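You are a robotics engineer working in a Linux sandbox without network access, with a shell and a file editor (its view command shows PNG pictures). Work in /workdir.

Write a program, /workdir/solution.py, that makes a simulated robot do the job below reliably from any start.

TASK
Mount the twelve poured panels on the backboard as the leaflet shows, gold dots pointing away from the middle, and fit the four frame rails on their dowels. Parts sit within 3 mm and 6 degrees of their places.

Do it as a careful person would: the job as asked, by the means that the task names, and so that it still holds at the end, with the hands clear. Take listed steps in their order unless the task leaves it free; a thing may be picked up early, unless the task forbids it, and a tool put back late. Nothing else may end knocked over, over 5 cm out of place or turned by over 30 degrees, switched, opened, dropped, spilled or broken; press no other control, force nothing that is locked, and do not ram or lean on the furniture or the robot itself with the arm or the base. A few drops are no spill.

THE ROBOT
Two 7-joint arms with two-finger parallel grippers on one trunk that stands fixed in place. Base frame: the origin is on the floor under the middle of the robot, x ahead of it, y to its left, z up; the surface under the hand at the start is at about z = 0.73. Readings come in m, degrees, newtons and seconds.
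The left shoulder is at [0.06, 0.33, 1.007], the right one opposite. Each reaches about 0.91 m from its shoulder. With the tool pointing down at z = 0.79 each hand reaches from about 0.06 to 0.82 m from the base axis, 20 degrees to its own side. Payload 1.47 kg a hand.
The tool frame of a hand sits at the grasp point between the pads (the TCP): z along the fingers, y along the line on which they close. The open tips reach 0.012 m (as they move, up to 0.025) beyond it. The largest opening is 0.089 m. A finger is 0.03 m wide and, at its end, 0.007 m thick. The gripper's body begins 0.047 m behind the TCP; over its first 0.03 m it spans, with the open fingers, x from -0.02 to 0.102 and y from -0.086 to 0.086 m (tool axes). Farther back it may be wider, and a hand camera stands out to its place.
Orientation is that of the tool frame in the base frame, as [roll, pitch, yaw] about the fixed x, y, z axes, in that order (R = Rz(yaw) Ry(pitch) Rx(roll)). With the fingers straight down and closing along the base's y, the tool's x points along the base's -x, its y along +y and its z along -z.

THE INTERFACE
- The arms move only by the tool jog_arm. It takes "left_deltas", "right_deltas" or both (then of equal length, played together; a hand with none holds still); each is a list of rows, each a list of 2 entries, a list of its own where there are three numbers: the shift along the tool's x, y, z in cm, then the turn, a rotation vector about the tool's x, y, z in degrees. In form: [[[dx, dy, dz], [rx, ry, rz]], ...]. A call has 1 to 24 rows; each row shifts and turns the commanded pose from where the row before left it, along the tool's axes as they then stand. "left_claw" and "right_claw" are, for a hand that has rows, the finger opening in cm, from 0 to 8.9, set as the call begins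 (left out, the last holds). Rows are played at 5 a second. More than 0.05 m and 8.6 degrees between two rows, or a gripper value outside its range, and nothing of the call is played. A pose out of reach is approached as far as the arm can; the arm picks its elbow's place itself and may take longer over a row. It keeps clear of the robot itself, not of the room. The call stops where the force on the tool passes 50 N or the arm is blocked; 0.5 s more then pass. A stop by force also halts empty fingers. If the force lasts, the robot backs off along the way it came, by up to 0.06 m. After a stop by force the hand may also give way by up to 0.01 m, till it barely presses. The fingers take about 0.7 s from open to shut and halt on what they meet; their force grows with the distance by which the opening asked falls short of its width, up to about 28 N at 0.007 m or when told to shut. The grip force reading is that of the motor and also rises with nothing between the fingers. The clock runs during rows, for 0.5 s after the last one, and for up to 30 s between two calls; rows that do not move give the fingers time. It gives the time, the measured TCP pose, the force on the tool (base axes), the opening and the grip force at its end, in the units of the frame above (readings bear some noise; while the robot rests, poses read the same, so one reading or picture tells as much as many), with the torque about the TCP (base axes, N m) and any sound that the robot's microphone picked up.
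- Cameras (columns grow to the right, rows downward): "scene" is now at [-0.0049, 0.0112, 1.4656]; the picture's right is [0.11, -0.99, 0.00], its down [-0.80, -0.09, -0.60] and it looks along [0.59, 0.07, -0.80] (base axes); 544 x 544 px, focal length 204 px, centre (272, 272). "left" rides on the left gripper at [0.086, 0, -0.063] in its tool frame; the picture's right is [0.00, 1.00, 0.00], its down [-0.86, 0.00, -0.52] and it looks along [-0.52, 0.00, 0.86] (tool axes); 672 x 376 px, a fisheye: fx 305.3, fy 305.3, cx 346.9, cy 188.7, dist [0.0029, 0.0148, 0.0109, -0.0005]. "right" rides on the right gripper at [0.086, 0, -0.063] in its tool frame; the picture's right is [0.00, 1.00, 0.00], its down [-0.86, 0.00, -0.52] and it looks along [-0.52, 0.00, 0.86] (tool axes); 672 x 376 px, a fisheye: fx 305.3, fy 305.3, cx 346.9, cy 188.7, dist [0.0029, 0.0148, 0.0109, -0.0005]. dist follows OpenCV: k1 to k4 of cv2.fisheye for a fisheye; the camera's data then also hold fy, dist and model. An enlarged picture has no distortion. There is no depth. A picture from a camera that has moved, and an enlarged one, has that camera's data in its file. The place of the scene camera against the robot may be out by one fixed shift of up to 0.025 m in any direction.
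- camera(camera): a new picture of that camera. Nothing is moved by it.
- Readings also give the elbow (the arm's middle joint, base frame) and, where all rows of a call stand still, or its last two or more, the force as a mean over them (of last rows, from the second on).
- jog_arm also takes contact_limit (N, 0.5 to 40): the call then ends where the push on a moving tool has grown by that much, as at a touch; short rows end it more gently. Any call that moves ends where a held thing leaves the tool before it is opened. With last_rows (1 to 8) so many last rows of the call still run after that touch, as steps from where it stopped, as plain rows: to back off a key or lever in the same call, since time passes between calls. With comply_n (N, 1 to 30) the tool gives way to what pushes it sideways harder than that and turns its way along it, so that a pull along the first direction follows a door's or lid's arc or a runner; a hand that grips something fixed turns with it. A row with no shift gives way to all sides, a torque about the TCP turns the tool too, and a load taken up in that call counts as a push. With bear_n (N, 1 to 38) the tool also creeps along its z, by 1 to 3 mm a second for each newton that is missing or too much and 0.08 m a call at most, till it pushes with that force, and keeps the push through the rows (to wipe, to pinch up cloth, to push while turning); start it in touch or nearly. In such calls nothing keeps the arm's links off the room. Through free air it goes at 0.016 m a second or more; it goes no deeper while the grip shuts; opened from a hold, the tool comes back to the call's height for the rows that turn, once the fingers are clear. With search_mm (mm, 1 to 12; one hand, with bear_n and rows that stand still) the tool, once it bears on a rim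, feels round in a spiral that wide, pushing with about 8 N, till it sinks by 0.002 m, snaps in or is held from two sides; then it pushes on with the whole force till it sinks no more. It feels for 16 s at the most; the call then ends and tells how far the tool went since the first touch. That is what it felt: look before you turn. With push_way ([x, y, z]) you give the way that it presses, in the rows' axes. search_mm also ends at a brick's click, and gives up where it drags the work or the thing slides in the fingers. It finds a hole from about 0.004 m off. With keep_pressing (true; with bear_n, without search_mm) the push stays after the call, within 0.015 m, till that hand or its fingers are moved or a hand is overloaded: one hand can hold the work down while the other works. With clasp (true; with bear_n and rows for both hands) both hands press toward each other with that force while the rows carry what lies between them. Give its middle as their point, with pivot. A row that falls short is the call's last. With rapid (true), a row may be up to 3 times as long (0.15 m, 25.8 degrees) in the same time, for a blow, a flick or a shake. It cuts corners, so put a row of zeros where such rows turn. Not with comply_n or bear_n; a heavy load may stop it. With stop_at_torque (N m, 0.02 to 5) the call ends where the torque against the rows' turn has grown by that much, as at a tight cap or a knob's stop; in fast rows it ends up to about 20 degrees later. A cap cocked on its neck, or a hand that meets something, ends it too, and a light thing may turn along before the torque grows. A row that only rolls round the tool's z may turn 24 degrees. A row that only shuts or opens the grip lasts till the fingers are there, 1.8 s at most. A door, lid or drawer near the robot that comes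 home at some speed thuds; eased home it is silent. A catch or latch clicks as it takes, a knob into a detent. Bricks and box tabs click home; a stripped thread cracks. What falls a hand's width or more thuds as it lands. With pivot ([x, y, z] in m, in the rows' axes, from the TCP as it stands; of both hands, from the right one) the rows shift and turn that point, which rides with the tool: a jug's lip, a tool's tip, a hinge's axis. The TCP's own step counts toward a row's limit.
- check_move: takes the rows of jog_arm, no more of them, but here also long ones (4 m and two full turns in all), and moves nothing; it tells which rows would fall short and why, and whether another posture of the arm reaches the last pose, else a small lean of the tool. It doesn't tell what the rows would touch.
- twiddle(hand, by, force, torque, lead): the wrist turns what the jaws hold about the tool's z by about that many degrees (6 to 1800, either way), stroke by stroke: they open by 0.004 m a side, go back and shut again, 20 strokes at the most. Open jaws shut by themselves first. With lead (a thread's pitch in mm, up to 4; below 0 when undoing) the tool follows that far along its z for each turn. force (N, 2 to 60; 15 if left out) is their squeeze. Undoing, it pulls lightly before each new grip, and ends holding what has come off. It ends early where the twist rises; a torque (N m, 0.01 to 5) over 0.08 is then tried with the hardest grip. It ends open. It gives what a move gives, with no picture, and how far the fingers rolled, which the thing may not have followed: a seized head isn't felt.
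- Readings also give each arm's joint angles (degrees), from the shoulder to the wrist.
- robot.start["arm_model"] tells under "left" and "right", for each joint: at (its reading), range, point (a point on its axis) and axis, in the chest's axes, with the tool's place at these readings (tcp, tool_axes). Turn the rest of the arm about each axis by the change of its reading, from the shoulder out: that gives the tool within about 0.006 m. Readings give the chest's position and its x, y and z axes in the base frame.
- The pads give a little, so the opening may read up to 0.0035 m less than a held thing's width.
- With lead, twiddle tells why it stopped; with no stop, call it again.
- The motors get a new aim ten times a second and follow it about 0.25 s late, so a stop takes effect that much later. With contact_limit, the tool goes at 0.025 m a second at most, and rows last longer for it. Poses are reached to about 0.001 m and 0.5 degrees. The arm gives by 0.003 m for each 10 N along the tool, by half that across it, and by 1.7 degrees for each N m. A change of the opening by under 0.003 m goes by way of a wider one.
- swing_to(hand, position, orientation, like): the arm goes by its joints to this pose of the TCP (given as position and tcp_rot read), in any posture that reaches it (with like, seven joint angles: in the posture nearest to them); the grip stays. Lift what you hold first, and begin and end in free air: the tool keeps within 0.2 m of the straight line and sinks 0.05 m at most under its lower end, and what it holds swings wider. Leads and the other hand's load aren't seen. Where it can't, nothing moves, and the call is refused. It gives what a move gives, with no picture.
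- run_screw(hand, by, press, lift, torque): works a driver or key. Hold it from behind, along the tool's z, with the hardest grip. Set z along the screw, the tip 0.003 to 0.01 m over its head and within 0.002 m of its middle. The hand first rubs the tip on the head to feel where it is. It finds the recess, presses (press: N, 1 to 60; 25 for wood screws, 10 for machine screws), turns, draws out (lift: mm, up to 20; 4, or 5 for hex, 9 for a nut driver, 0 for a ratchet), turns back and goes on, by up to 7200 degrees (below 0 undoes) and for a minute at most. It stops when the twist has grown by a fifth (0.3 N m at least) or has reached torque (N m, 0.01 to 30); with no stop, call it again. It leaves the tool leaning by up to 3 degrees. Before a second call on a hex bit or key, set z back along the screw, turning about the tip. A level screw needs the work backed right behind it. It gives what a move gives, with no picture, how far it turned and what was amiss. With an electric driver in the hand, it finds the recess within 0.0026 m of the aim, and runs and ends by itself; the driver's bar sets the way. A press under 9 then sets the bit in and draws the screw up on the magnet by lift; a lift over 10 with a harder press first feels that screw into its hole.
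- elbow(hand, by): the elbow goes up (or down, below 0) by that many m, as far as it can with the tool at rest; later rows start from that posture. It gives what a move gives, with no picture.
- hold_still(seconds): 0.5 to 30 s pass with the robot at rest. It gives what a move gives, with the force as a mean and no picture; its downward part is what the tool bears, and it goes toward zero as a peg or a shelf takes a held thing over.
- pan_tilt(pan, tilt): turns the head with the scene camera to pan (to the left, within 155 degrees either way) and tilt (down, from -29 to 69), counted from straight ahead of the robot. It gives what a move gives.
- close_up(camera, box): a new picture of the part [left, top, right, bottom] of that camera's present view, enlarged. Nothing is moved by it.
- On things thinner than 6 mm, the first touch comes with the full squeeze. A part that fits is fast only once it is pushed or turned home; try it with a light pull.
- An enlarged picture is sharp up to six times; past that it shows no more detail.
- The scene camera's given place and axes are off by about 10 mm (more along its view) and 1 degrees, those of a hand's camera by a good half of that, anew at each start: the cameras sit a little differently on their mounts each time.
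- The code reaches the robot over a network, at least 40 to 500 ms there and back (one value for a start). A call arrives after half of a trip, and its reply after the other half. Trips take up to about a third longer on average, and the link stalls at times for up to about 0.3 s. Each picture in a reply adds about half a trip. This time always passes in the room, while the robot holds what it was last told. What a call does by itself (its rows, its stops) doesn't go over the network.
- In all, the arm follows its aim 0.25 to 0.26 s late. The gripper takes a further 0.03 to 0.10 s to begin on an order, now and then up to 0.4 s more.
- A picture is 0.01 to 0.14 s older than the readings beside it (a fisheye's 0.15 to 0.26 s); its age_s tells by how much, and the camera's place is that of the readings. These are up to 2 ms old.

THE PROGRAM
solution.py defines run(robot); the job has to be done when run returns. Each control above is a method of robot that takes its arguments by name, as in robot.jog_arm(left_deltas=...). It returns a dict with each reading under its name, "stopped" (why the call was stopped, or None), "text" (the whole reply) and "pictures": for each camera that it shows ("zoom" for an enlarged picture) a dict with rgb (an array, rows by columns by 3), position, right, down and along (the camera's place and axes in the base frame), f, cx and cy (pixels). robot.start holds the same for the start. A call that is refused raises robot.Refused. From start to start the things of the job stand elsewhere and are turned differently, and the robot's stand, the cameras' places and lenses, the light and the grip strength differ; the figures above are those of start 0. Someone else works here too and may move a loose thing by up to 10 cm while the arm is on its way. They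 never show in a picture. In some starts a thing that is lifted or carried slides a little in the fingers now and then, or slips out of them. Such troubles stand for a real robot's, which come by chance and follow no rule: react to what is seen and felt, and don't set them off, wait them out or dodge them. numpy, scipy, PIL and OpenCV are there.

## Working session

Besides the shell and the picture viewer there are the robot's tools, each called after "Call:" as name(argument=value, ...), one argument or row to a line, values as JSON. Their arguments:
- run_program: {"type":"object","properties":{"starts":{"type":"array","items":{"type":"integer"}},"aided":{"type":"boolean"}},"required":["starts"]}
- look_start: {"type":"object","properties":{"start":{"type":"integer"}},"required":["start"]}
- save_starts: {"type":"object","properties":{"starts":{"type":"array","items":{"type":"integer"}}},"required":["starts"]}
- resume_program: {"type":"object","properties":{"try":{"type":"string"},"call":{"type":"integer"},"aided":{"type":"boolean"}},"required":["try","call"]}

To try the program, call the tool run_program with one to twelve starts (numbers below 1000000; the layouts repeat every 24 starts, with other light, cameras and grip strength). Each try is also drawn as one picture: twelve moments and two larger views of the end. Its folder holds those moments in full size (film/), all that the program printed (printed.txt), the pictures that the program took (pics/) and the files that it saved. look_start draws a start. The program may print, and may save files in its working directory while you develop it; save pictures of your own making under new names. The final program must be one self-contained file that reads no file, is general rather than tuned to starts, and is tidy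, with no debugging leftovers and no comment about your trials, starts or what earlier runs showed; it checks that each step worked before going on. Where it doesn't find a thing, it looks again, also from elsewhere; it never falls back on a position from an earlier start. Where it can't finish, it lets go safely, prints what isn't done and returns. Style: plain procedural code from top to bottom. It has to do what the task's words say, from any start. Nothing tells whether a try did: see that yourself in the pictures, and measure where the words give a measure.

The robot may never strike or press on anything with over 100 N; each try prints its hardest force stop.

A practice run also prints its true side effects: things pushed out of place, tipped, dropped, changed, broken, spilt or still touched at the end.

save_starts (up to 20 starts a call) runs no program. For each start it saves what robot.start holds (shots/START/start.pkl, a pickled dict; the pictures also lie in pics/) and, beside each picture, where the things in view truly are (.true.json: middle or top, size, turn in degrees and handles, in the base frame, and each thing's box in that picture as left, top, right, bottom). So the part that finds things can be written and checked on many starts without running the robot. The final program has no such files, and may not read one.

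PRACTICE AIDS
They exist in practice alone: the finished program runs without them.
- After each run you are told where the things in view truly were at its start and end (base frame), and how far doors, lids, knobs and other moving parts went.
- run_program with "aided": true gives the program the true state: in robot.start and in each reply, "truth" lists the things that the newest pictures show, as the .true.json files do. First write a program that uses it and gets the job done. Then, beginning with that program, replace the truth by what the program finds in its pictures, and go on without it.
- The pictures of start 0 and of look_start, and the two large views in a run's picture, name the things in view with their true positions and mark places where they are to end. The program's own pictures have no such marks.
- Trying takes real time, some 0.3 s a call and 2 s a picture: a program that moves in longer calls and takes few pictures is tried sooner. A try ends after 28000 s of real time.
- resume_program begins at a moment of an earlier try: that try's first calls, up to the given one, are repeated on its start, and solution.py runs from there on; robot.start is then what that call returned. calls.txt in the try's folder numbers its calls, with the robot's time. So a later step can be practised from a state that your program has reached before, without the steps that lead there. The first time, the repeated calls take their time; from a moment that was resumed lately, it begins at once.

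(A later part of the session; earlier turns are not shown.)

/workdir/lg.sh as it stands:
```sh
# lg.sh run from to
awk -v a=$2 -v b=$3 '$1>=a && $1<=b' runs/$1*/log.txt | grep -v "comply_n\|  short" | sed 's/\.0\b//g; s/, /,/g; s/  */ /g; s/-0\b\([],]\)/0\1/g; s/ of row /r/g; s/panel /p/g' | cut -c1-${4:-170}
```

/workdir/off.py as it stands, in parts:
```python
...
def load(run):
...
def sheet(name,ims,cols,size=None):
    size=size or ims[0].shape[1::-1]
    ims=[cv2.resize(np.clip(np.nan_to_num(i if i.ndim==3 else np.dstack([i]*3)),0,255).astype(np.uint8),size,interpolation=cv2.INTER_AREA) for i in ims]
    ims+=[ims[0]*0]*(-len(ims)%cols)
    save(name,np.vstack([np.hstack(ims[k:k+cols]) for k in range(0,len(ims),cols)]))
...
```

```bash
cd /workdir && sh lg.sh 016_start80 290 545 150 | grep -v " load" | cut -c1-150; sh lg.sh 016_start80 1541 1730 150 | grep -v " load" | head -12; for x in "74 it.isn" "79 it.isn" "80 it.isn" "82 doesn.t.lie\|finger.met" "74 doesn.t.lie"; do set -- $x; echo "== $1"; sh lg.sh 016_start$1 0 9999 130 | grep -B1 "$2"; done
```

```text
 295 see 29 [0.3,0.8,0.8,-0.1,0,1.4] [0.6,0.9]
 295 DONE p2r1 ['[0.3,0.8,0.8,-0.1,0,1.4]']
 295 PLAN p3r1 [710.2,-450.7,747.6,5.3,19.3,-146.7] right cost 3 lean -10 off [-8.3,0,19.9] roll 8 open 0.066 mount slant 0 0s
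 313 see 30 [-1.5,-0.2,-0.3,0,0.4,0] [0.9,1]
 336 DROP p3r1 [42,-230.8,50.5,9.2,6.5,-66.9]
 341 TROUBLE p3r1: dropped on purpose ['advance','seat','carry','travel'] pic 31 None
 352 survey 1 pic 32 missing ['p3r1']
 374 survey 4 pic 36 missing ['p3r1']
 427 survey 8 pic 44 missing ['p3r1']
 481 survey 8 pic 52 missing ['p3r1']
 527 survey 8 pic 60 missing ['p3r1']
 527 NOT DONE p3r1 []
 527 PLAN p4r1 [701.9,447.3,747.3,-2,-28.7,-170.4] left cost 2 lean -0 off [0,0,17.6] roll 0 open 0.064 rest [-64,-32,8,0,0,90] 1s
 1541 INSPECT pic 156 not filled ['p3r1','p2r3','the far rail','the left rail','the right rail','the near rail'] [0.9,0.8]
 1541 PLAN p3r1 [726.4,-203.4,751.4,4.2,8.4,-55.3] right cost 1.1 lean -20 off [-2.6,0,21.4] roll 0 open 0.064 mount slant 0 0s
 1550 see 157 [0.9,-0.4,7,-1.2,-34.1,-0.4] [0.8,0.9]
 1550 PLAN p3r1 [727.2,-205.3,758.1,-13.4,-22.4,-54.7] right cost 1.1 lean 20 off [-2.6,0,21.4] roll 0 open 0.064 mount slant 0 0s
 1559 see 158 [1.5,0.8,1.1,1.1,0.2,0] [0.9,1]
 1597 see 162 [0.9,0.1,-0.1,0,-0.2,-0.2] [0.9,0.9]
 1597 DONE p3r1 ['[0.9,0.1,-0.1,0,-0.2,-0.2]']
 1648 survey 8 pic 170 missing []
 1648 PLAN p2r3 [761.5,-234.4,749.5,-0.2,0,-85.2] right cost 0.4 lean 10 off [0,-1.3,19.9] roll 0 open 0.064 mount slant 0 0s
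 1662 see 171 [-0.4,1.2,0.1,0.3,0.1,0] [0.8,1]
 1677 swing_to {} stopped (right hand): the held thing left the tool; the commanded pose is now the measured one F [-0.7,-0.2,0.6] z 0.8219 
 1677 TROUBLE p2r3: the right hand was stopped: stopped (right hand): the held thing left the tool; the commanded pose is now the measured one ['advan
== 74
 1277 PLAN p4r3 [428.3,-40.7,770.7,4.2,-2.4,1.4] left cost 0.4 lean -0 off [0,0,17.6] roll 0 open 0.064 mount slant 0 1s
 1291 TROUBLE p4r3: it isn't where it was ['advance','come_to','see_again'] pic 122 [0.1,0.6]
--
 1303 PLAN p4r3 [427.2,-39.3,772.6,1.3,-0.9,0.6] right cost 0 lean -0 off [0,0,17.6] roll 0 open 0.064 mount slant 0 0s
 1311 TROUBLE p4r3: it isn't where it was ['advance','come_to','see_again'] pic 124 [0.1,0.7]
== 79
 734 PLAN p1r3 [559.9,323.4,757.4,-11.1,2.8,46] left cost 0 lean -0 off [0,0,17.6] roll 0 open 0.064 mount slant 0 0s
 742 TROUBLE p1r3: it isn't where it was ['advance','come_to','see_again'] pic 74 [0.3,0.3]
== 80
 1344 PLAN p3r3 [609.7,160.2,765.6,-21.5,-28.2,-79.6] left cost 0 lean -0 off [0,0,17.6] roll 0 open 0.064 mount slant 0 0s
 1352 TROUBLE p3r3: it isn't where it was ['advance','come_to','see_again'] pic 138 [0.3,0.5]
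== 82
 1120 see 103 [-1.1,0,-1.2,-0.3,0.5,0.5] [1,1]
 1132 TROUBLE p3r3: it doesn't lie in the fingers as it should ['advance','pick_up','check_load'] pic 104 [0.1,0.4]
--
 1554 jog_arm {'contact_limit': 5} stopped in row 9 (left hand): the force on the tool changed by as much as was asked; the comman
 1556 TROUBLE the left rail: a finger met something on the way down ['advance','pick_up'] pic 141 None
--
 1716 jog_arm {'contact_limit': 5} stopped in row 9 (left hand): the force on the tool changed by as much as was asked; the comman
 1718 TROUBLE the right rail: a finger met something on the way down ['advance','pick_up'] pic 159 None
== 74
 2131 load 195 [-0.2,0,0.1,0,0.3,0] [1,0.9] 0.0279
 2156 TROUBLE the left rail: it doesn't lie in the fingers as it should ['advance','hand_over','check_load'] pic 196 [0.1,0.3,0.4,
```

```bash
cd /workdir && cat > t2.py <<'E'
exec(open('off.py').read())
ims=[]
for r,ks in (('80',(32,157,138)),('74',(122,124,196)),('79',(74,)),('82',(104,))):
    R=load('016_start'+r); ims+=[R['pics'][k]['rgb'] for k in ks]
sheet('a',ims,4,(400,400))
E
python t2.py
```

```text
(no output)
```

View /workdir/v/a.png

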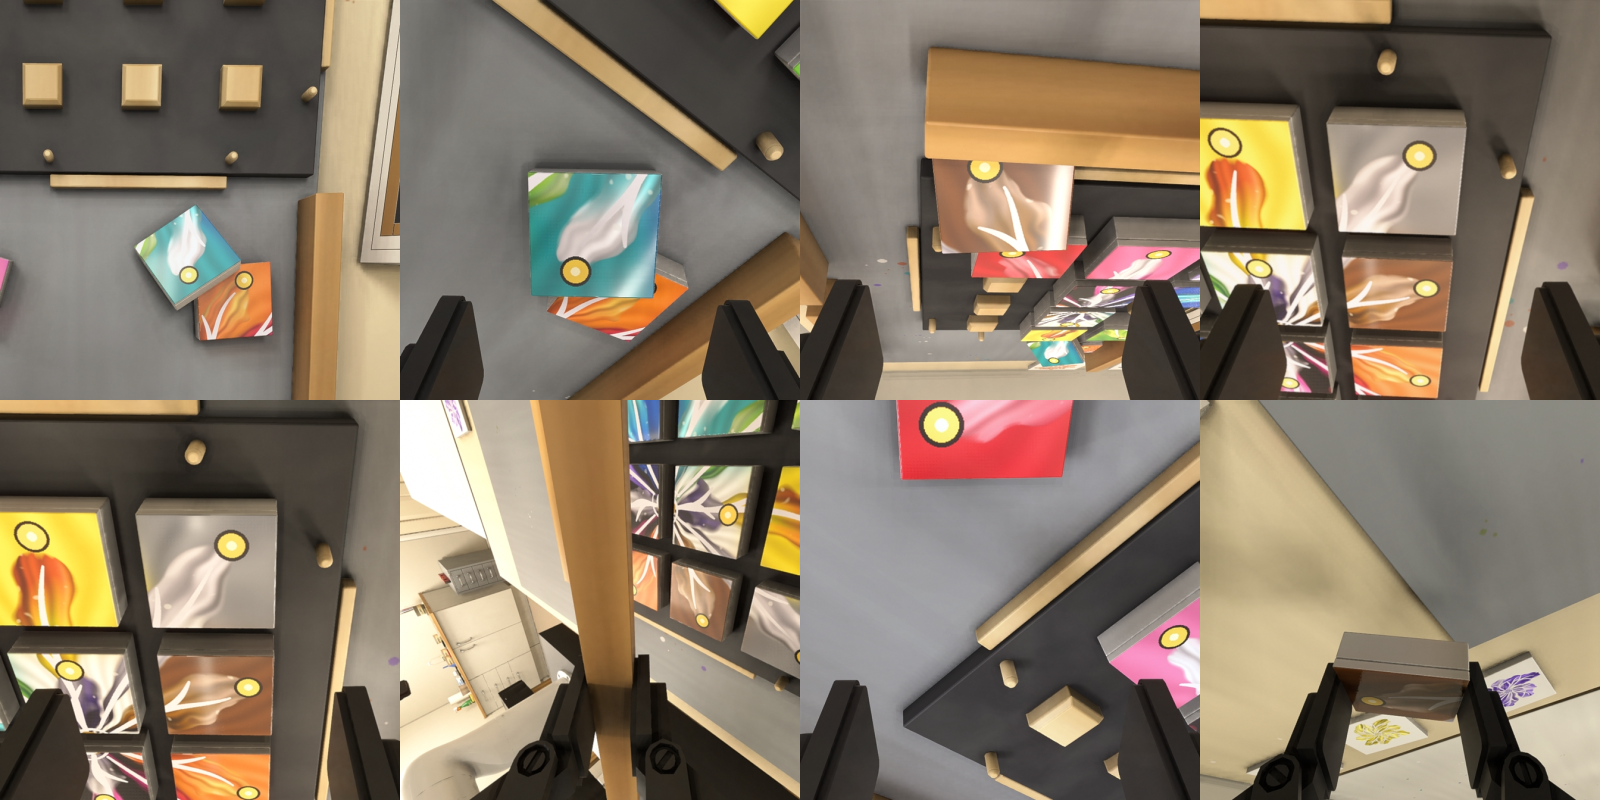

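```bash
cd /workdir; wc -l src/*.py; cat src/p0_head.py src/p1_geo.py
```

```text
   65 src/p0_head.py
  274 src/p1_geo.py
  299 src/p2_move.py
  124 src/p3a_board.py
  149 src/p3b_see.py
  115 src/p3c_rails.py
  106 src/p3d_survey.py
  212 src/p4_plan.py
  259 src/p5_hand.py
  158 src/p6_job.py
 1761 total
"""Mounts the twelve poured panels and the four frame rails on the backboard.

Poses are 4 x 4 matrices in the base frame; lengths are in m and angles in degrees.
The board's frame lies on the middle of its top, with x away from the robot and z up.
A part's frame lies in its middle, with z up as it is mounted; a rail runs along its x.
"""
import itertools

import cv2
import numpy as np
from numpy.linalg import inv, norm
from scipy.spatial.transform import Rotation

HANDS = ("left", "right")
OUTWARD = {"left": 1, "right": -1}

# The kit.
PANEL = np.array([0.025, 0.025, 0.008])         # half sizes
PAINT = np.array([0.02475, 0.02475, 0.0])       # a panel's painted face
LONG_RAIL = np.array([0.149, 0.009, 0.014])
SHORT_RAIL = np.array([0.0985, 0.009, 0.014])
BOARD = np.array([0.122, 0.154, 0.005])         # with the battens round it
PITCH = 0.064
CELLS = np.array([(i * PITCH, j * PITCH, 0) for i in (1, 0, -1) for j in (1.5, 0.5, -0.5, -1.5)])
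DOWELS = np.array([(i * x, j * y, 0) for x, y in ((0.108, 0.1), (0.06, 0.14)) for i in (1, -1) for j in (1, -1)])
BLOCK = np.array([0.0125, 0.0125, 0.007])        # half widths, and the height of its shoulder
PEG_HEIGHT = 0.012                              # of the blocks and dowels, at most
HOLE_INSET = (0.0385, 0.049)                    # from the ends of a short and of a long rail
MAT_THICKNESS = 0.011
TABLE_GUESS = 0.73
FRAME = np.array([0.117, 0.149, 0.0])           # round the finished work
SKETCH_SCALE = 0.441                            # of the leaflet's picture from above
SHEET = np.array([0.149, 0.21, 0.03])           # the leaflet on its stand
SHEET_MIDDLE = (0.085, 0.127, -0.03)            # from that picture's middle

# The hand.
OPEN = 0.089
FINGER_HALF_WIDTH = 0.015
HOVER = 0.065
RELEASE = 0.005                                 # by how much the fingers open to let go
STRETCH_MARGIN = 0.006
ROLLS = np.array([0, 8, -8, 16, -16, 24, -24])
REGRIP_COST = 3.0
RETRY_COST = 1.5                                # for a grip like one that has failed

# Seeing.
FACE_STEP = 0.001
HOLE_DARKNESS = 0.1
LOOSE = np.array([0.01, 0.01, 0.01, 0.25, 0.25, 0.25])    # how far a pose may be out, in m and radians

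state = {}


class Trouble(Exception):
    """A step didn't work; the message says which."""


class Refusal(Trouble):
    """The robot wouldn't take a call."""


class Blocked(Trouble):
    """Something stands where nothing was seen."""


# ---------------------------------------------------------------- geometry

def shift(x=0.0, y=0.0, z=0.0):
    pose = np.eye(4)
    pose[:3, 3] = x, y, z
    return pose


def twist(six):
    """The pose with this shift and this rotation vector (radians)."""
    pose = shift(*six[:3])
    pose[:3, :3] = cv2.Rodrigues(np.array(six[3:], float))[0]
    return pose


def turn(axis, degrees):
    return twist(np.radians(degrees) * np.eye(6)[3 + "xyz".index(axis)])


def six_of(pose):
    return np.r_[pose[:3, 3], Rotation.from_matrix(pose[:3, :3]).as_rotvec()]


def apart(a, b):
    """Distance and angle between two poses."""
    six = six_of(inv(a) @ b)
    return norm(six[:3]), np.degrees(norm(six[3:]))


def moved_to(pose, position):
    return shift(*(position - pose[:3, 3])) @ pose


def apply(pose, points):
    return np.asarray(points) @ pose[:3, :3].T + pose[:3, 3]


def tilt_of(pose):
    return np.degrees(np.arccos(np.clip(pose[2, 2], -1, 1)))


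def corners(half):
    return np.array(list(itertools.product((-1, 1), repeat=3))) * half


def box_points(low, high, step):
    """Points all over the faces of a box."""
    ticks = [np.linspace(a, b, 2 + int(abs(b - a) / step)) for a, b in zip(low, high)]
    points = np.stack(np.meshgrid(*ticks), -1).reshape(-1, 3)
    return points[(np.isclose(points, low) | np.isclose(points, high)).any(1)]


def gap(points, boxes):
    """Least distance from the points to the boxes (pose, half size); negative inside one."""
    middle = (points.min(0) + points.max(0)) / 2
    radius = norm(points - middle, axis=1).max()
    least = 0.05
    for pose, half in boxes:
        if (np.abs((middle - pose[:3, 3]) @ pose[:3, :3]) - half).max() - radius < least:
            out = np.abs((points - pose[:3, 3]) @ pose[:3, :3]) - half
            least = min(least, (norm(np.maximum(out, 0), axis=1) + np.minimum(out.max(1), 0)).min())
    return least


DOWN = turn("y", 180)


# ---------------------------------------------------------------- the arms' geometry

def learn_arms(start):
    chest = shift(*start["chest position"])
    chest[:3, :3] = np.array(start["chest axes"]).T
    for hand in HANDS:
        model = start["arm_model"][hand]
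        axes = np.array(model["axis"]) @ chest[:3, :3].T
        axes /= norm(axes, axis=1)[:, None]
        points = apply(chest, model["point"])
        tip = shift(*model["tcp"])
        tip[:3, :3] = Rotation.from_matrix(np.array(model["tool_axes"]).T).as_matrix()
        tip = chest @ tip
        wrist = apply(inv(tip), points[4])
        state[hand] = {
            "at": np.array(model["at"]), "range": np.array(model["range"]), "axes": axes,
            "points": points, "tip": tip, "cross": np.cross(np.eye(3), axes[:, None]),
            "shoulder": points[1], "wrist back": -wrist[2], "wrist out": norm(wrist[:2]),
            "length": norm(points[3] - points[1]) + norm(points[4] - points[3]), "load": None}


def forward(hand, angles):
    """The tool's pose, and each joint's point and axis, at these joint angles."""
    arm = state[hand]
    change = np.radians(angles - arm["at"])[:, None, None]
    turns = np.eye(3) + np.sin(change) * arm["cross"] + (1 - np.cos(change)) * arm["cross"] @ arm["cross"]
    pose, points, axes = np.eye(4), np.empty((7, 3)), np.empty((7, 3))
    for k in range(7):
        points[k], axes[k] = apply(pose, arm["points"][k]), pose[:3, :3] @ arm["axes"][k]
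        pose[:3, :3] = pose[:3, :3] @ turns[k]
        pose[:3, 3] = points[k] - pose[:3, :3] @ arm["points"][k]
    return pose @ arm["tip"], points, axes


def spare_reach(hand, poses):
    """How much longer the arm could stretch at these tool poses."""
    arm = state[hand]
    way = poses[..., :3, 2]
    line = poses[..., :3, 3] - arm["wrist back"] * way - arm["shoulder"]
    along = (line * way).sum(-1)
    across = norm(line - along[..., None] * way, axis=-1) - arm["wrist out"]
    return arm["length"] - STRETCH_MARGIN - np.hypot(along, across)


def posture(hand, pose, like=None):
    """Joint angles for a tool pose, with the elbow up and never out to the side; or None."""
    if spare_reach(hand, pose) < -0.003:
        return None
    arm, side = state[hand], OUTWARD[hand]
    line = pose[:3, 3] - arm["wrist back"] * pose[:3, 2] - arm["shoulder"]
    margin = 8 if like is None else -0.5
    if like is None:
        far = np.hypot(line[0], line[1])
        like = np.array([np.degrees(np.arctan2(line[1], line[0])) * arm["axes"][0, 2],
                         150 * (far - 0.42), 0, 200 - 180 * far, 0, 60, 0])
        now, _, axes = forward(hand, like)
        like[6] = np.degrees(np.arctan2(np.cross(now[:3, 0], pose[:3, 0]) @ axes[6], now[:3, 0] @ pose[:3, 0]))
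    angles = like.copy()
    elbow_limit = max(side * arm["shoulder"][1] + 0.005, side * (arm["shoulder"][1] + 0.6 * line[1]))
    for _ in range(40):
        now, points, axes = forward(hand, angles)
        excess = max(0.0, side * points[3, 1] - elbow_limit)
        error = np.r_[pose[:3, 3] - now[:3, 3], 0.3 * cv2.Rodrigues(pose[:3, :3] @ now[:3, :3].T)[0].ravel(),
                      0.004 * np.radians(like[2] - angles[2]), -0.1 * excess]
        slope = np.zeros((8, 7))
        slope[:3], slope[3:6], slope[6, 2] = np.cross(axes, now[:3, 3] - points).T, 0.3 * axes.T, 0.004
        slope[7, :3] = 0.1 * side * np.cross(axes[:3], points[3] - points[:3])[:, 1] * (excess > 0)
        step = np.degrees(np.linalg.solve(slope.T @ slope + 1e-5 * np.eye(7), slope.T @ error))
        angles += step * min(1.0, 20 / (np.abs(step).max() + 1e-9))
        if np.abs(step).max() < 0.3:
            break
    angles[6] = (angles[6] + 180) % 360 - 180
    in_range = np.all(angles > arm["range"][:, 0] + margin) and np.all(angles < arm["range"][:, 1] - margin)
    return angles if norm(error[:6]) < 0.003 and in_range and angles[5] > 15 and angles[3] > 25 else None


def tip_reach(opening):
    """How far the fingertips stand beyond the TCP at this opening."""
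    return np.sqrt(0.055 ** 2 - (opening / 2 - 0.009) ** 2) - 0.030


def finger_points(opening):
    key = ("fingers", round(opening, 3))
    if key not in state:
        inner, tip = opening / 2, tip_reach(opening)
        finger = np.vstack([
            box_points((-FINGER_HALF_WIDTH, inner, tip - 0.02), (FINGER_HALF_WIDTH, inner + 0.007, tip), 0.004),
            box_points((-FINGER_HALF_WIDTH, inner, tip - 0.04), (FINGER_HALF_WIDTH, inner + 0.012, tip - 0.02), 0.01),
            box_points((-0.012, inner, -0.047), (0.012, inner + 0.042, tip - 0.045), 0.012)])
        state[key] = np.vstack([finger, finger * (1, -1, 1)])
    return state[key]


BODY_POINTS = np.vstack([box_points((-0.02, -0.05, -0.077), (0.02, 0.05, -0.047), 0.02),
                         box_points((0.04, -0.03, -0.12), (0.104, 0.03, -0.047), 0.02),
                         box_points((-0.042, -0.056, -0.16), (0.042, 0.056, -0.07), 0.03),
                         box_points((-0.055, -0.055, -0.3), (0.055, 0.055, -0.16), 0.04)])


def parked(hand):
    """Where a hand waits, ahead of its shoulder."""
    return shift(*state[hand]["shoulder"] + (0.25, 0, -0.03)) @ turn("z", 90 * OUTWARD[hand]) @ DOWN


def other_hand(hand):
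    return HANDS[1 - HANDS.index(hand)]


def part_boxes(but=None):
    return [(part["pose"], part["half"]) for part in state["parts"] if part is not but and part["pose"] is not None]


def ground_under(points, things=()):
    """The height of the table, the mat, the board or any of these boxes at points."""
    table, table_half = state["furniture"]["table"]
    heights = table[2, 3] + table_half[2]
    for pose, half in [state["furniture"]["mat"], state["furniture"]["board"], *things]:
        inside = (np.abs((points - pose[:3, 3]) * (1, 1, 0) @ pose[:3, :3]) < half).all(-1)
        heights = np.maximum(heights, inside * (pose[2, 3] + np.abs(pose[2, :3]) @ half))
    return heights


def lying(half, pose, side):
    """The pose of a box that lies level on the ground at a pose's place and heading, rolled onto a side."""
    height = ground_under(pose[:3, 3]) + half[1 if side % 180 else 2]
    return shift(*pose[:2, 3], height) @ turn("z", np.degrees(np.arctan2(pose[1, 0], pose[0, 0]))) @ turn("x", side)


def along_sight(eye, pose, height):
    """A pose moved toward an eye, or away from it, to a height."""
    sight = pose[:3, 3] - eye
    return moved_to(pose, eye + sight * (height - eye[2]) / sight[2])


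def obstacles(hand, but=None):
    """All that is known to be in a hand's way, as boxes; the other hand counts as parked unless it holds a part."""
    other = other_hand(hand)
    if state[other]["load"]:
        part, held = state[other]["load"]
        beside = [(tool(other) @ shift(0.025, 0, -0.14), np.array([0.08, 0.06, 0.16])), (tool(other) @ held, part["half"])]
    else:
        beside = [(shift(*parked(other)[:3, 3] + (-0.1, 0, 0.16)), np.array([0.18, 0.12, 0.2]))]
    return list(state["furniture"].values()) + state["pegs"] + state["felt"] + part_boxes(but) + beside


def room_for_hand(pose, opening, boxes):
    """The fingers' clearance at a pose; the hand's body has to keep 6 mm more."""
    return min(gap(apply(pose, finger_points(opening)), boxes), gap(apply(pose, BODY_POINTS), boxes) - 0.006)


def leg(hand, start, goal, start_angles=None):
    """Tool poses with their postures along a straight line, turning as the joints allow; or None."""
    first = posture(hand, start) if start_angles is None else start_angles
    last = posture(hand, goal)
    if first is None or last is None:
        return None
    count = int(max(apart(start, goal)[0] / 0.04, np.abs(last - first).max() / 15)) + 1
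    steps = []
    for share in np.arange(1, count) / count:
        like = first + share * (last - first)
        pose = moved_to(forward(hand, like)[0], start[:3, 3] + share * (goal - start)[:3, 3])
        steps.append((pose, posture(hand, pose, like)))
    steps.append((goal, last))
    before = first
    for _, angles in steps:
        if angles is None or np.abs(angles - before).max() > 100:
            return None
        before = angles
    return steps


def ways_round(start, goal, detours):
    """Pairs of stops between two tool poses: first up and over, then anywhere round about."""
    lane = state["board"][0, 3] - 0.06
    for rise, back in itertools.product((0, 0.03, 0.07, 0.12, 0.18), (1.0, lane, lane - 0.08)):
        height = min(start[2, 3], goal[2, 3]) + rise
        yield [moved_to(end, np.array([min(end[0, 3], back), end[1, 3], max(end[2, 3], height)]))
               for end in (start, goal)]
    random = np.random.default_rng(0)
    for size in np.linspace(0.05, 0.25, detours):
        yield [shift(*size * random.uniform((-1, -1, 0), (0.5, 1, 0.6))) @ end @ turn("z", size * random.uniform(-200, 200))
               for end in (start, goal)]


def route(hand, start, goal, opening, load=None, start_angles=None, detours=0):
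    """The lowest clear way between two tool poses; load is (part, its pose in the tool's frame)."""
    part, held = load or (None, None)
    boxes = obstacles(hand, but=part)
    carried = apply(held, box_points(-part["half"], part["half"], 0.012)) if load else None

    def room(pose):
        free = room_for_hand(pose, opening, boxes)
        return min(free, gap(apply(pose, carried), boxes)) if load else free

    needed = min(0.012, room(start) - 0.002, room(goal) - 0.002)
    for stops in ways_round(start, goal, detours):
        steps, here, angles = [], start, start_angles
        for stop in stops + [goal]:
            if stop is goal or min(np.abs(stop - here).max(), np.abs(stop - goal).max()) > 1e-6:
                more = room(stop) >= needed and leg(hand, here, stop, angles)
                if not more or any(room(pose) < needed for pose, _ in more):
                    break
                steps.append(more)
                here, angles = more[-1]
        else:
            return steps
    return None
```

```bash
cd /workdir; cat src/p2_move.py src/p3a_board.py
```

```text
# ---------------------------------------------------------------- moving

def ask(name, **arguments):
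    try:
        return getattr(state["robot"], name)(**arguments)
    except state["robot"].Refused as refusal:
        raise Refusal(f"{name} was refused: {refusal}") from None


def call(name, **arguments):
    """Asks the robot for a move and keeps the readings at its end."""
    state["reply"] = ask(name, **arguments)
    return state["reply"]


def reading(hand, name):
    return np.array(state["reply"][f"{hand}_{name}"], float)


def tool(hand):
    pose = shift(*reading(hand, "position"))
    pose[:3, :3] = Rotation.from_euler("xyz", reading(hand, "tcp_rot"), degrees=True).as_matrix()
    return pose


def jog(hand, goal, step=0.02, opening=None, **options):
    """Moves the tool straight to a pose; returns why the move was stopped, or None."""
    start = tool(hand)
    distance, angle = apart(start, goal)
    count = int(max(distance / step, angle / 5)) + 1
    spin = six_of(inv(start) @ goal)[3:] / count
    rows = []
    for k in range(count):
        axes = (start @ twist(np.r_[0, 0, 0, k * spin]))[:3, :3]
        rows.append([(100 * (goal - start)[:3, 3] @ axes / count).tolist(), np.degrees(spin).tolist()])
    if "contact_limit" not in options:
        rows.append([[0, 0, 0], [0, 0, 0]])
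    if opening is not None:
        options[f"{hand}_claw"] = 100 * min(opening, OPEN)
    for first in range(0, len(rows), 24):
        stopped = call("jog_arm", **{f"{hand}_deltas": rows[first:first + 24]}, **options)["stopped"]
        if stopped:
            return stopped
    return None


def set_fingers(hand, opening):
    """Opens or shuts the fingers with the tool at rest; returns the opening that they come to."""
    call("jog_arm", **{f"{hand}_deltas": [[[0, 0, 0], [0, 0, 0]]] * 6, f"{hand}_claw": 100 * min(opening, OPEN)})
    return float(reading(hand, "width"))


def swing(hand, pose, angles):
    try:
        stopped = call("swing_to", hand=hand, position=pose[:3, 3].tolist(), like=angles.tolist(),
                       orientation=Rotation.from_matrix(pose[:3, :3]).as_euler("xyz", degrees=True).tolist())["stopped"]
    except Refusal:
        stopped = jog(hand, pose)
    if stopped:
        raise Trouble(f"the {hand} hand was stopped: {stopped}")
    if apart(tool(hand), pose)[0] > 0.01:
        raise Trouble(f"the {hand} hand fell short")


def on_course(hand, angles, steps):
    """Whether one swing to the last of these steps keeps the tool and the elbow to those before it."""
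    for k, (pose, wanted) in enumerate(steps[:-1]):
        passing, points, _ = forward(hand, angles + (steps[-1][1] - angles) * (k + 1) / len(steps))
        if apart(passing, pose)[0] > 0.008 or OUTWARD[hand] * (points - forward(hand, wanted)[1])[3, 1] > 0.012:
            return False
    return True


def follow(hand, legs):
    """Goes along a route in swings that are short enough to keep to it."""
    for steps in legs:
        while steps:
            count = 1
            while count < len(steps) and on_course(hand, reading(hand, "joint angles"), steps[:count + 1]):
                count += 1
            swing(hand, *steps[count - 1])
            steps = steps[count:]


def route_from_here(hand, goal, detours=0):
    return route(hand, tool(hand), goal, float(reading(hand, "width")), state[hand]["load"],
                 reading(hand, "joint angles"), detours)


def travel(hand, goal):
    legs = route_from_here(hand, goal, 400)
    if legs is None:
        raise Trouble(f"the {hand} hand finds no clear way")
    follow(hand, legs)


def park(hand):
    if apart(tool(hand), parked(hand))[0] > 0.01:
        travel(hand, parked(hand))


def work_with(hand):
    """Gets the other hand out of this one's way."""
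    park(other_hand(hand))


# ---------------------------------------------------------------- pictures

def camera_pose(picture):
    pose = shift(*picture["position"])
    pose[:3, :3] = Rotation.from_matrix(np.column_stack([picture[key] for key in ("right", "down", "along")])).as_matrix()
    return pose


def learn_cameras(start):
    state["lens"] = dict(start["pictures"])
    state["balance"] = {camera: np.ones(3) for camera in start["pictures"]}
    state["mount"] = {hand: inv(tool(hand)) @ camera_pose(start["pictures"][hand]) for hand in HANDS}


def project(picture, points):
    """Pixel (column, row) of points in the base frame."""
    x, y, z = np.moveaxis(apply(inv(picture["pose"]), points), -1, 0)
    if picture.get("model") == "fisheye":
        radius = np.hypot(x, y) + 1e-12
        angle = np.arctan2(radius, z)
        scale = angle * np.polyval(np.r_[picture["dist"][::-1], 1], angle ** 2) / radius
    else:
        scale = 1 / np.maximum(z, 1e-6)
    return np.stack([picture["cx"] - 0.5 + picture["f"] * scale * x,
                     picture["cy"] - 0.5 + picture["f"] * scale * y], -1)


def sample(image, pixels):
    """An image's values at pixels; NaN outside it."""
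    pixels = np.clip(pixels, -1e4, 1e4).astype(np.float32)
    grid = pixels.reshape(-1, pixels.shape[-2], 2)
    values = cv2.remap(image, grid, None, cv2.INTER_LINEAR, borderValue=(np.nan,) * 4)
    return values.reshape(pixels.shape[:-1] + image.shape[2:])


def plane_points(pose, half_x, half_y, step):
    """A grid of points on a pose's x-y plane, laid out as seen from above with x up."""
    xs, ys = (step * np.arange(int(half / step), -int(half / step) - 1, -1) for half in (half_x, half_y))
    return apply(pose, np.stack(np.broadcast_arrays(xs[:, None], ys[None, :], 0.0), -1))


def smoothed(picture, point, blur):
    """The picture in balanced colours, smoothed over about blur metres at a point."""
    width = blur * picture["f"] / norm(point - picture["pose"][:3, 3])
    level = int(round(2 * np.log2(max(0.5, width))))
    if level not in picture["smooth"]:
        balanced = picture["rgb"] * state["balance"][picture["camera"]].astype(np.float32)
        picture["smooth"][level] = cv2.GaussianBlur(balanced, (0, 0), 2 ** (level / 2))
    return picture["smooth"][level]


def colours_at(picture, points, blur=0.0):
    return sample(smoothed(picture, points.reshape(-1, 3)[::7].mean(0), blur), project(picture, points))


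def placed(picture, camera, pose):
    """A picture along with its camera's name and pose."""
    return dict(picture, camera=camera, pose=pose, smooth={})


def snap(hand, points):
    """An enlarged picture of the part of a hand camera's view that holds these points."""
    pose = tool(hand) @ state["mount"][hand]
    size = np.array(state["lens"][hand]["rgb"].shape[1::-1])
    pixels = project(placed(state["lens"][hand], hand, pose), points)
    low = np.clip(pixels.min(0), 0, size - 40)
    high = np.clip(pixels.max(0), low + 40, size)
    reply = ask("close_up", camera=hand, box=np.r_[low, high].round().astype(int).tolist())
    return dict(placed(reply["pictures"]["zoom"], hand, pose), base=tool(hand))


def in_plain_view(hand, poses, points):
    """For each tool pose, whether the hand's camera sees all the points clear of the fingers."""
    local = np.einsum("nji,nkj->nki", poses[:, :3, :3], points - poses[:, None, :3, 3])
    pixels = project(placed(state["lens"][hand], hand, state["mount"][hand]), local)
    return np.all((pixels > (110, 8)) & (pixels < (585, 236)), axis=(1, 2))


def go_to_see(hand, points, distance, preference=lambda poses: 0.0):
    """Brings a hand's camera to where it sees the points from about this distance; False if it can't."""
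    middle, here = points.mean(0), tool(hand)
    spots = [middle + distance * far * (turn("z", azimuth) @ turn("y", slant))[:3, 2]
             for far in (1.0, 1.2) for slant in (0, 12, 24, 36, 48) for azimuth in range(0, 360, 30 if slant else 360)]
    ways = np.array([turn("z", yaw) @ DOWN @ turn("y", lean) for yaw in range(0, 360, 30) for lean in (-12, 0, 12, 24, 36)])
    poses = np.repeat(ways[None], len(spots), 0)
    poses[:, :, :3, 3] = np.array(spots)[:, None] - ways[:, :3, :3] @ state["mount"][hand][:3, 3]
    poses = np.concatenate([poses.reshape(-1, 4, 4), here[None]])
    sight = (poses @ state["mount"][hand])[:, :3, 3] - middle
    length = norm(sight, axis=1)
    cost = (np.arccos(sight[:, 2] / length) ** 2 + 2 * np.abs(np.log(length / distance)) + 1 + poses[:, 2, 2]
            + 0.3 * norm(poses[:, :3, 3] - here[:3, 3], axis=1) + 0.04 * norm(poses[:, :3, 0] - here[:3, 0], axis=1)
            + preference(poses))
    cost[-1] -= 0.1
    usable = in_plain_view(hand, poses, points) & (spare_reach(hand, poses) > 0.015)
    for index in sorted(np.flatnonzero(usable), key=lambda index: cost[index])[:150]:
        pose = poses[index]
        if index == len(poses) - 1:
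            return True
        if room_for_hand(pose, OPEN, obstacles(hand)) > 0.03 and posture(hand, pose) is not None:
            legs = route_from_here(hand, pose)
            if legs:
                work_with(hand)
                follow(hand, legs)
                return True
    return False


def look(hand, points, distance, preference=lambda poses: 0.0):
    """A picture of the points with a hand's camera, or None if it can't be brought to see them."""
    if not go_to_see(hand, points, distance, preference):
        return None
    set_fingers(hand, OPEN)
    return snap(hand, points)


def nearer_first(point):
    return sorted(HANDS, key=lambda hand: norm(point - state[hand]["shoulder"]))



# ---------------------------------------------------------------- fitting edges

def cut_up(edges, length):
    """Short pieces of edges (pairs of points), clear of their ends, and the edge that each is from."""
    pieces, sources = [], []
    for k, (first, last) in enumerate(edges):
        span = norm(last - first)
        count = int(np.clip(span / length, 2, 14))
        stops = first + np.linspace(0.002, span - 0.002, count + 1)[:, None] * (last - first) / span
        pieces += list(zip(stops, stops[1:]))
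        sources += [k] * count
    return np.array(pieces), np.array(sources)


def rim(half, height):
    """The four edges of a level rectangle, clockwise as seen from above."""
    points = np.array([(1, 1, 0), (1, -1, 0), (-1, -1, 0), (-1, 1, 0)]) * half + (0, 0, height)
    return np.stack([points, np.roll(points, -1, 0)], 1)


def find_edges(picture, pieces, reach, weigh=None):
    """Where a picture shows pieces of edges, within reach: pixels, normals and how clearly (0 to 1).

    A normal points to the left of its piece. weigh(right, left) rates the colours on the two sides of an edge.
    """
    ends = project(picture, pieces)
    middle, way = ends.mean(1), ends[:, 1] - ends[:, 0]
    normal = way[:, ::-1] * (1, -1) / norm(way, axis=1)[:, None]
    ticks = np.linspace(-1.3, 1.3, 53)
    span = reach * picture["f"] / norm(pieces.mean(1) - picture["pose"][:3, 3], axis=1)
    width = np.maximum(span, 10)
    grid = (middle[:, None, None] + (width[:, None] * ticks)[..., None, None] * normal[:, None, None]
            + np.linspace(-0.5, 0.5, 9)[:, None] * way[:, None, None])
    profile = sample(smoothed(picture, pieces.mean((0, 1)), reach / 16), grid).mean(2)
    right, left = profile[:, :-10], profile[:, 10:]
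    slope = np.nan_to_num(norm(profile[:, 6:-4] - profile[:, 4:-6], axis=-1))
    contrast = np.nan_to_num(norm(left - right, axis=-1) / (norm(left + right, axis=-1) + 60))
    rating = np.nan_to_num(weigh(right, left)) if weigh else np.ones_like(slope)
    before, here, after = slope[:, :-2], slope[:, 1:-1], slope[:, 2:]
    nearness = 1 - 0.5 * (ticks[6:-6] * (width / span)[:, None]) ** 2
    merit = (here > before) * (here >= after) * here * rating[:, 1:-1] * nearness
    best = np.arange(len(pieces)), merit.argmax(1)
    offset = ticks[6:-6][best[1]] + 0.025 * ((after - before) / np.maximum(2 * here - before - after, 1e-6))[best]
    clear = (merit[best] > 0) * (np.minimum(1, contrast / 0.05) * rating)[:, 1:-1][best]
    return middle + (np.clip(offset, -1, 1) * width)[:, None] * normal, normal, clear


def edge_errors(picture, points, found):
    """How far points lie from the edges found for them, in mm across the line of sight."""
    pixels, normal, _ = found
    size = 1000 * norm(points - picture["pose"][:3, 3], axis=1) / picture["f"]
    return ((project(picture, points) - pixels) * normal).sum(1) * size


def solve(misfit, values, rounds=8, robust=True):
    """Least squares for errors and values that should both be small; errors well over 1 lose their weight."""
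    for k in range(rounds):
        errors = misfit(values)
        slopes = np.column_stack([(misfit(values + change) - errors) / 0.01 for change in 0.01 * np.eye(len(values))])
        weighted = slopes.T * (1 + errors ** 2) ** (-robust * (0.5 if k < 3 else 1.0))
        values = values - np.linalg.solve(weighted @ slopes + np.eye(len(values)), weighted @ errors + values)
    return values


def fit_pose(sightings, guess, spread, start, tolerance=0.25):
    """The pose near a guess that best suits sightings (picture, points in its frame, edges found)."""
    def misfit(scaled):
        pose = guess @ twist(scaled * spread)
        return np.concatenate([edge_errors(picture, apply(pose, points), found) * found[2] / tolerance
                               for picture, points, found in sightings])

    return guess @ twist(solve(misfit, six_of(inv(guess) @ start) / spread) * spread)

# ---------------------------------------------------------------- the board and the cameras' errors

def match_board(picture, around, reach, yaws, heights):
    """(score, pose) of the board's pattern of blocks within reach of a pose."""
    step, best = 0.003, (-1.0, None)
    local = plane_points(np.eye(4), 0.105, 0.138, step)
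    pattern = (np.abs(local[:, :, None] - CELLS).max(-1).min(-1) < BLOCK[0]).astype(np.float32)
    for yaw, height in itertools.product(yaws, heights):
        points = plane_points(around @ turn("z", yaw) @ shift(z=BLOCK[2] + height), 0.105 + reach, 0.138 + reach, step)
        red = colours_at(picture, points, step / 2)[..., 0]
        scores = cv2.matchTemplate(np.nan_to_num(red, nan=np.nanpercentile(red, 25)), pattern, cv2.TM_CCOEFF_NORMED)
        unseen = cv2.matchTemplate(np.isnan(red).astype(np.float32), pattern, cv2.TM_CCORR) / pattern.sum()
        _, score, _, (column, row) = cv2.minMaxLoc(np.where(unseen < 0.2, scores, -1))
        if score > best[0]:
            middle = points[row + pattern.shape[0] // 2, column + pattern.shape[1] // 2]
            best = score, moved_to(around @ turn("z", yaw), middle - (0, 0, BLOCK[2]))
    return best


def set_board(pose):
    """Takes the board's pose, and with it first guesses of what stands round it."""
    state["board"] = pose
    state["pegs"] = [(pose @ shift(*place), np.array([width, width, PEG_HEIGHT]))
                     for places, width in ((CELLS, BLOCK[0]), (DOWELS, 0.003)) for place in places]
    depth = 2 * BOARD[2] + MAT_THICKNESS
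    state["furniture"] = {
        "board": (pose @ shift(z=-BOARD[2]), BOARD),
        "mat": (pose @ shift(-0.055, 0, MAT_THICKNESS / 2 - depth), np.array([0.17, 0.44, MAT_THICKNESS / 2])),
        "table": (pose @ shift(0.1, 0, -depth - 0.2), np.array([0.37, 0.6, 0.2])),
        "wall": (pose @ shift(y=-1.13), np.array([2.0, 0.5, 2.0])),
        "leaflet": (pose @ shift(0.14, 0, -depth) @ turn("y", 20) @ shift(0.08, 0, 0.13), np.array([0.08, 0.24, 0.13]))}


def find_board():
    """The board's rough pose, from the first pictures or else from all round with the head."""
    around = shift(0.6, 0, TABLE_GUESS + MAT_THICKNESS + 2 * BOARD[2])
    pictures = dict(state["lens"])
    for pan in (None, 25, -25, 0):
        if pan is not None:
            call("pan_tilt", pan=pan, tilt=50)
            pictures = ask("camera", camera="scene")["pictures"]
        score, pose = max((match_board(placed(picture, camera, camera_pose(picture)), around, 0.35,
                                       range(-30, 31, 3), (-0.015, 0.015)) for camera, picture in pictures.items()),
                          key=lambda match: match[0])
        if score > 0.65:
            set_board(moved_to(pose, np.r_[pose[:2, 3], around[2, 3]]))
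            return
    raise Trouble("the backboard isn't to be seen")


def block_edges(picture, board, reach):
    """The edges of the blocks' shoulders that stand out against the board: points on them, and where they show."""
    pieces, _ = cut_up(np.vstack([rim(BLOCK, BLOCK[2]) + cell for cell in CELLS]), 0.01)
    points = pieces.mean(1)
    outward = np.cross((0, 0, 1), pieces[:, 1] - pieces[:, 0])
    sight = points - apply(inv(board), picture["pose"][:3, 3])
    slope = (sight * outward).sum(1) / norm(outward, axis=1) / -sight[:, 2]
    found = find_edges(picture, apply(board, pieces), reach, lambda inside, outside: inside[..., 0] > 1.3 * outside[..., 0])
    good = (slope > 0) & (slope < 0.95) & (found[2] > 0.5)
    return points[good], [values[good] for values in found]


def fit_cameras(pictures):
    """Fits the board's pose and the cameras' mounts to pictures of the bare board; returns the misfit in mm."""
    cameras = sorted({picture["camera"] for picture in pictures})
    spread = np.r_[0.1, 0.1, 0.03, 1e-6, 1e-6, 0.3, np.full(6 * len(cameras), 0.015)]
    board, mounts = state["board"], dict(state["mount"])

    def misfit(scaled):
        changes = [twist(six) for six in (scaled * spread).reshape(-1, 6)]
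        errors = []
        for picture, (points, found) in zip(pictures, edges):
            camera = picture["camera"]
            view = dict(picture, pose=picture["base"] @ mounts[camera] @ changes[1 + cameras.index(camera)])
            errors.append(edge_errors(view, apply(board @ changes[0], points), found))
        return np.concatenate(errors) / tolerance

    scaled = np.zeros(len(spread))
    edges = [block_edges(picture, picture["board"], 0.007) for picture in pictures]
    for tolerance in (3.0, 0.5, 0.2):
        scaled = solve(misfit, scaled, 5)
        changes = [twist(six) for six in (scaled * spread).reshape(-1, 6)]
        set_board(board @ changes[0])
        for camera, change in zip(cameras, changes[1:]):
            state["mount"][camera] = mounts[camera] @ change
        for picture in pictures:
            picture.update(pose=picture["base"] @ state["mount"][picture["camera"]], board=state["board"])
        edges = [block_edges(picture, state["board"], 0.002) for picture in pictures]
    return tolerance * np.median(np.abs(misfit(scaled)))


def shows_board(picture):
    """Whether a picture shows the bare board; if so, its grey sets that camera's colour balance."""
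    score, picture["board"] = match_board(picture, state["board"], 0.06, range(-4, 5, 2), np.arange(-0.05, 0.051, 0.005))
    if score > 0.65:
        between = apply(picture["board"], CELLS[:8] - (PITCH / 2, 0, 0))
        grey = np.nanmedian(sample(cv2.blur(picture["rgb"].astype(np.float32), (9, 9)), project(picture, between)), 0)
        state["balance"][picture["camera"]] = grey.mean() / grey
    return score > 0.65


def look_at_board(hand, half, yaw, lean):
    """A picture of so much of the board, with the hand turned and leaning about so; or None."""
    wanted = (turn("z", yaw * OUTWARD[hand] + 180) @ DOWN @ turn("y", lean))[:3, :3]
    return look(hand, apply(state["board"], corners(half)), 0.28,
                lambda poses: 3 * (3 - (poses[:, :3, :3] * wanted).sum((1, 2))))


def calibrate():
    """Looks at the board from several sides with each hand."""
    pictures = []
    for hand in reversed(HANDS):
        park(hand)
    for hand in HANDS:
        for yaw, lean in ((190, 24), (190, -12), (270, 12), (0, 24), (90, 0)):
            picture = look_at_board(hand, np.array([0.1, 0.13, 0]), yaw, lean)
            if picture and shows_board(picture):
                pictures.append(picture)
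                fit_cameras(pictures)
        if sum(picture["camera"] == hand for picture in pictures) < 3:
            raise Trouble(f"the {hand} camera doesn't make out the backboard")
        park(hand)
    if fit_cameras(pictures) > 0.5:
        raise Trouble("the pictures of the backboard don't agree")
```

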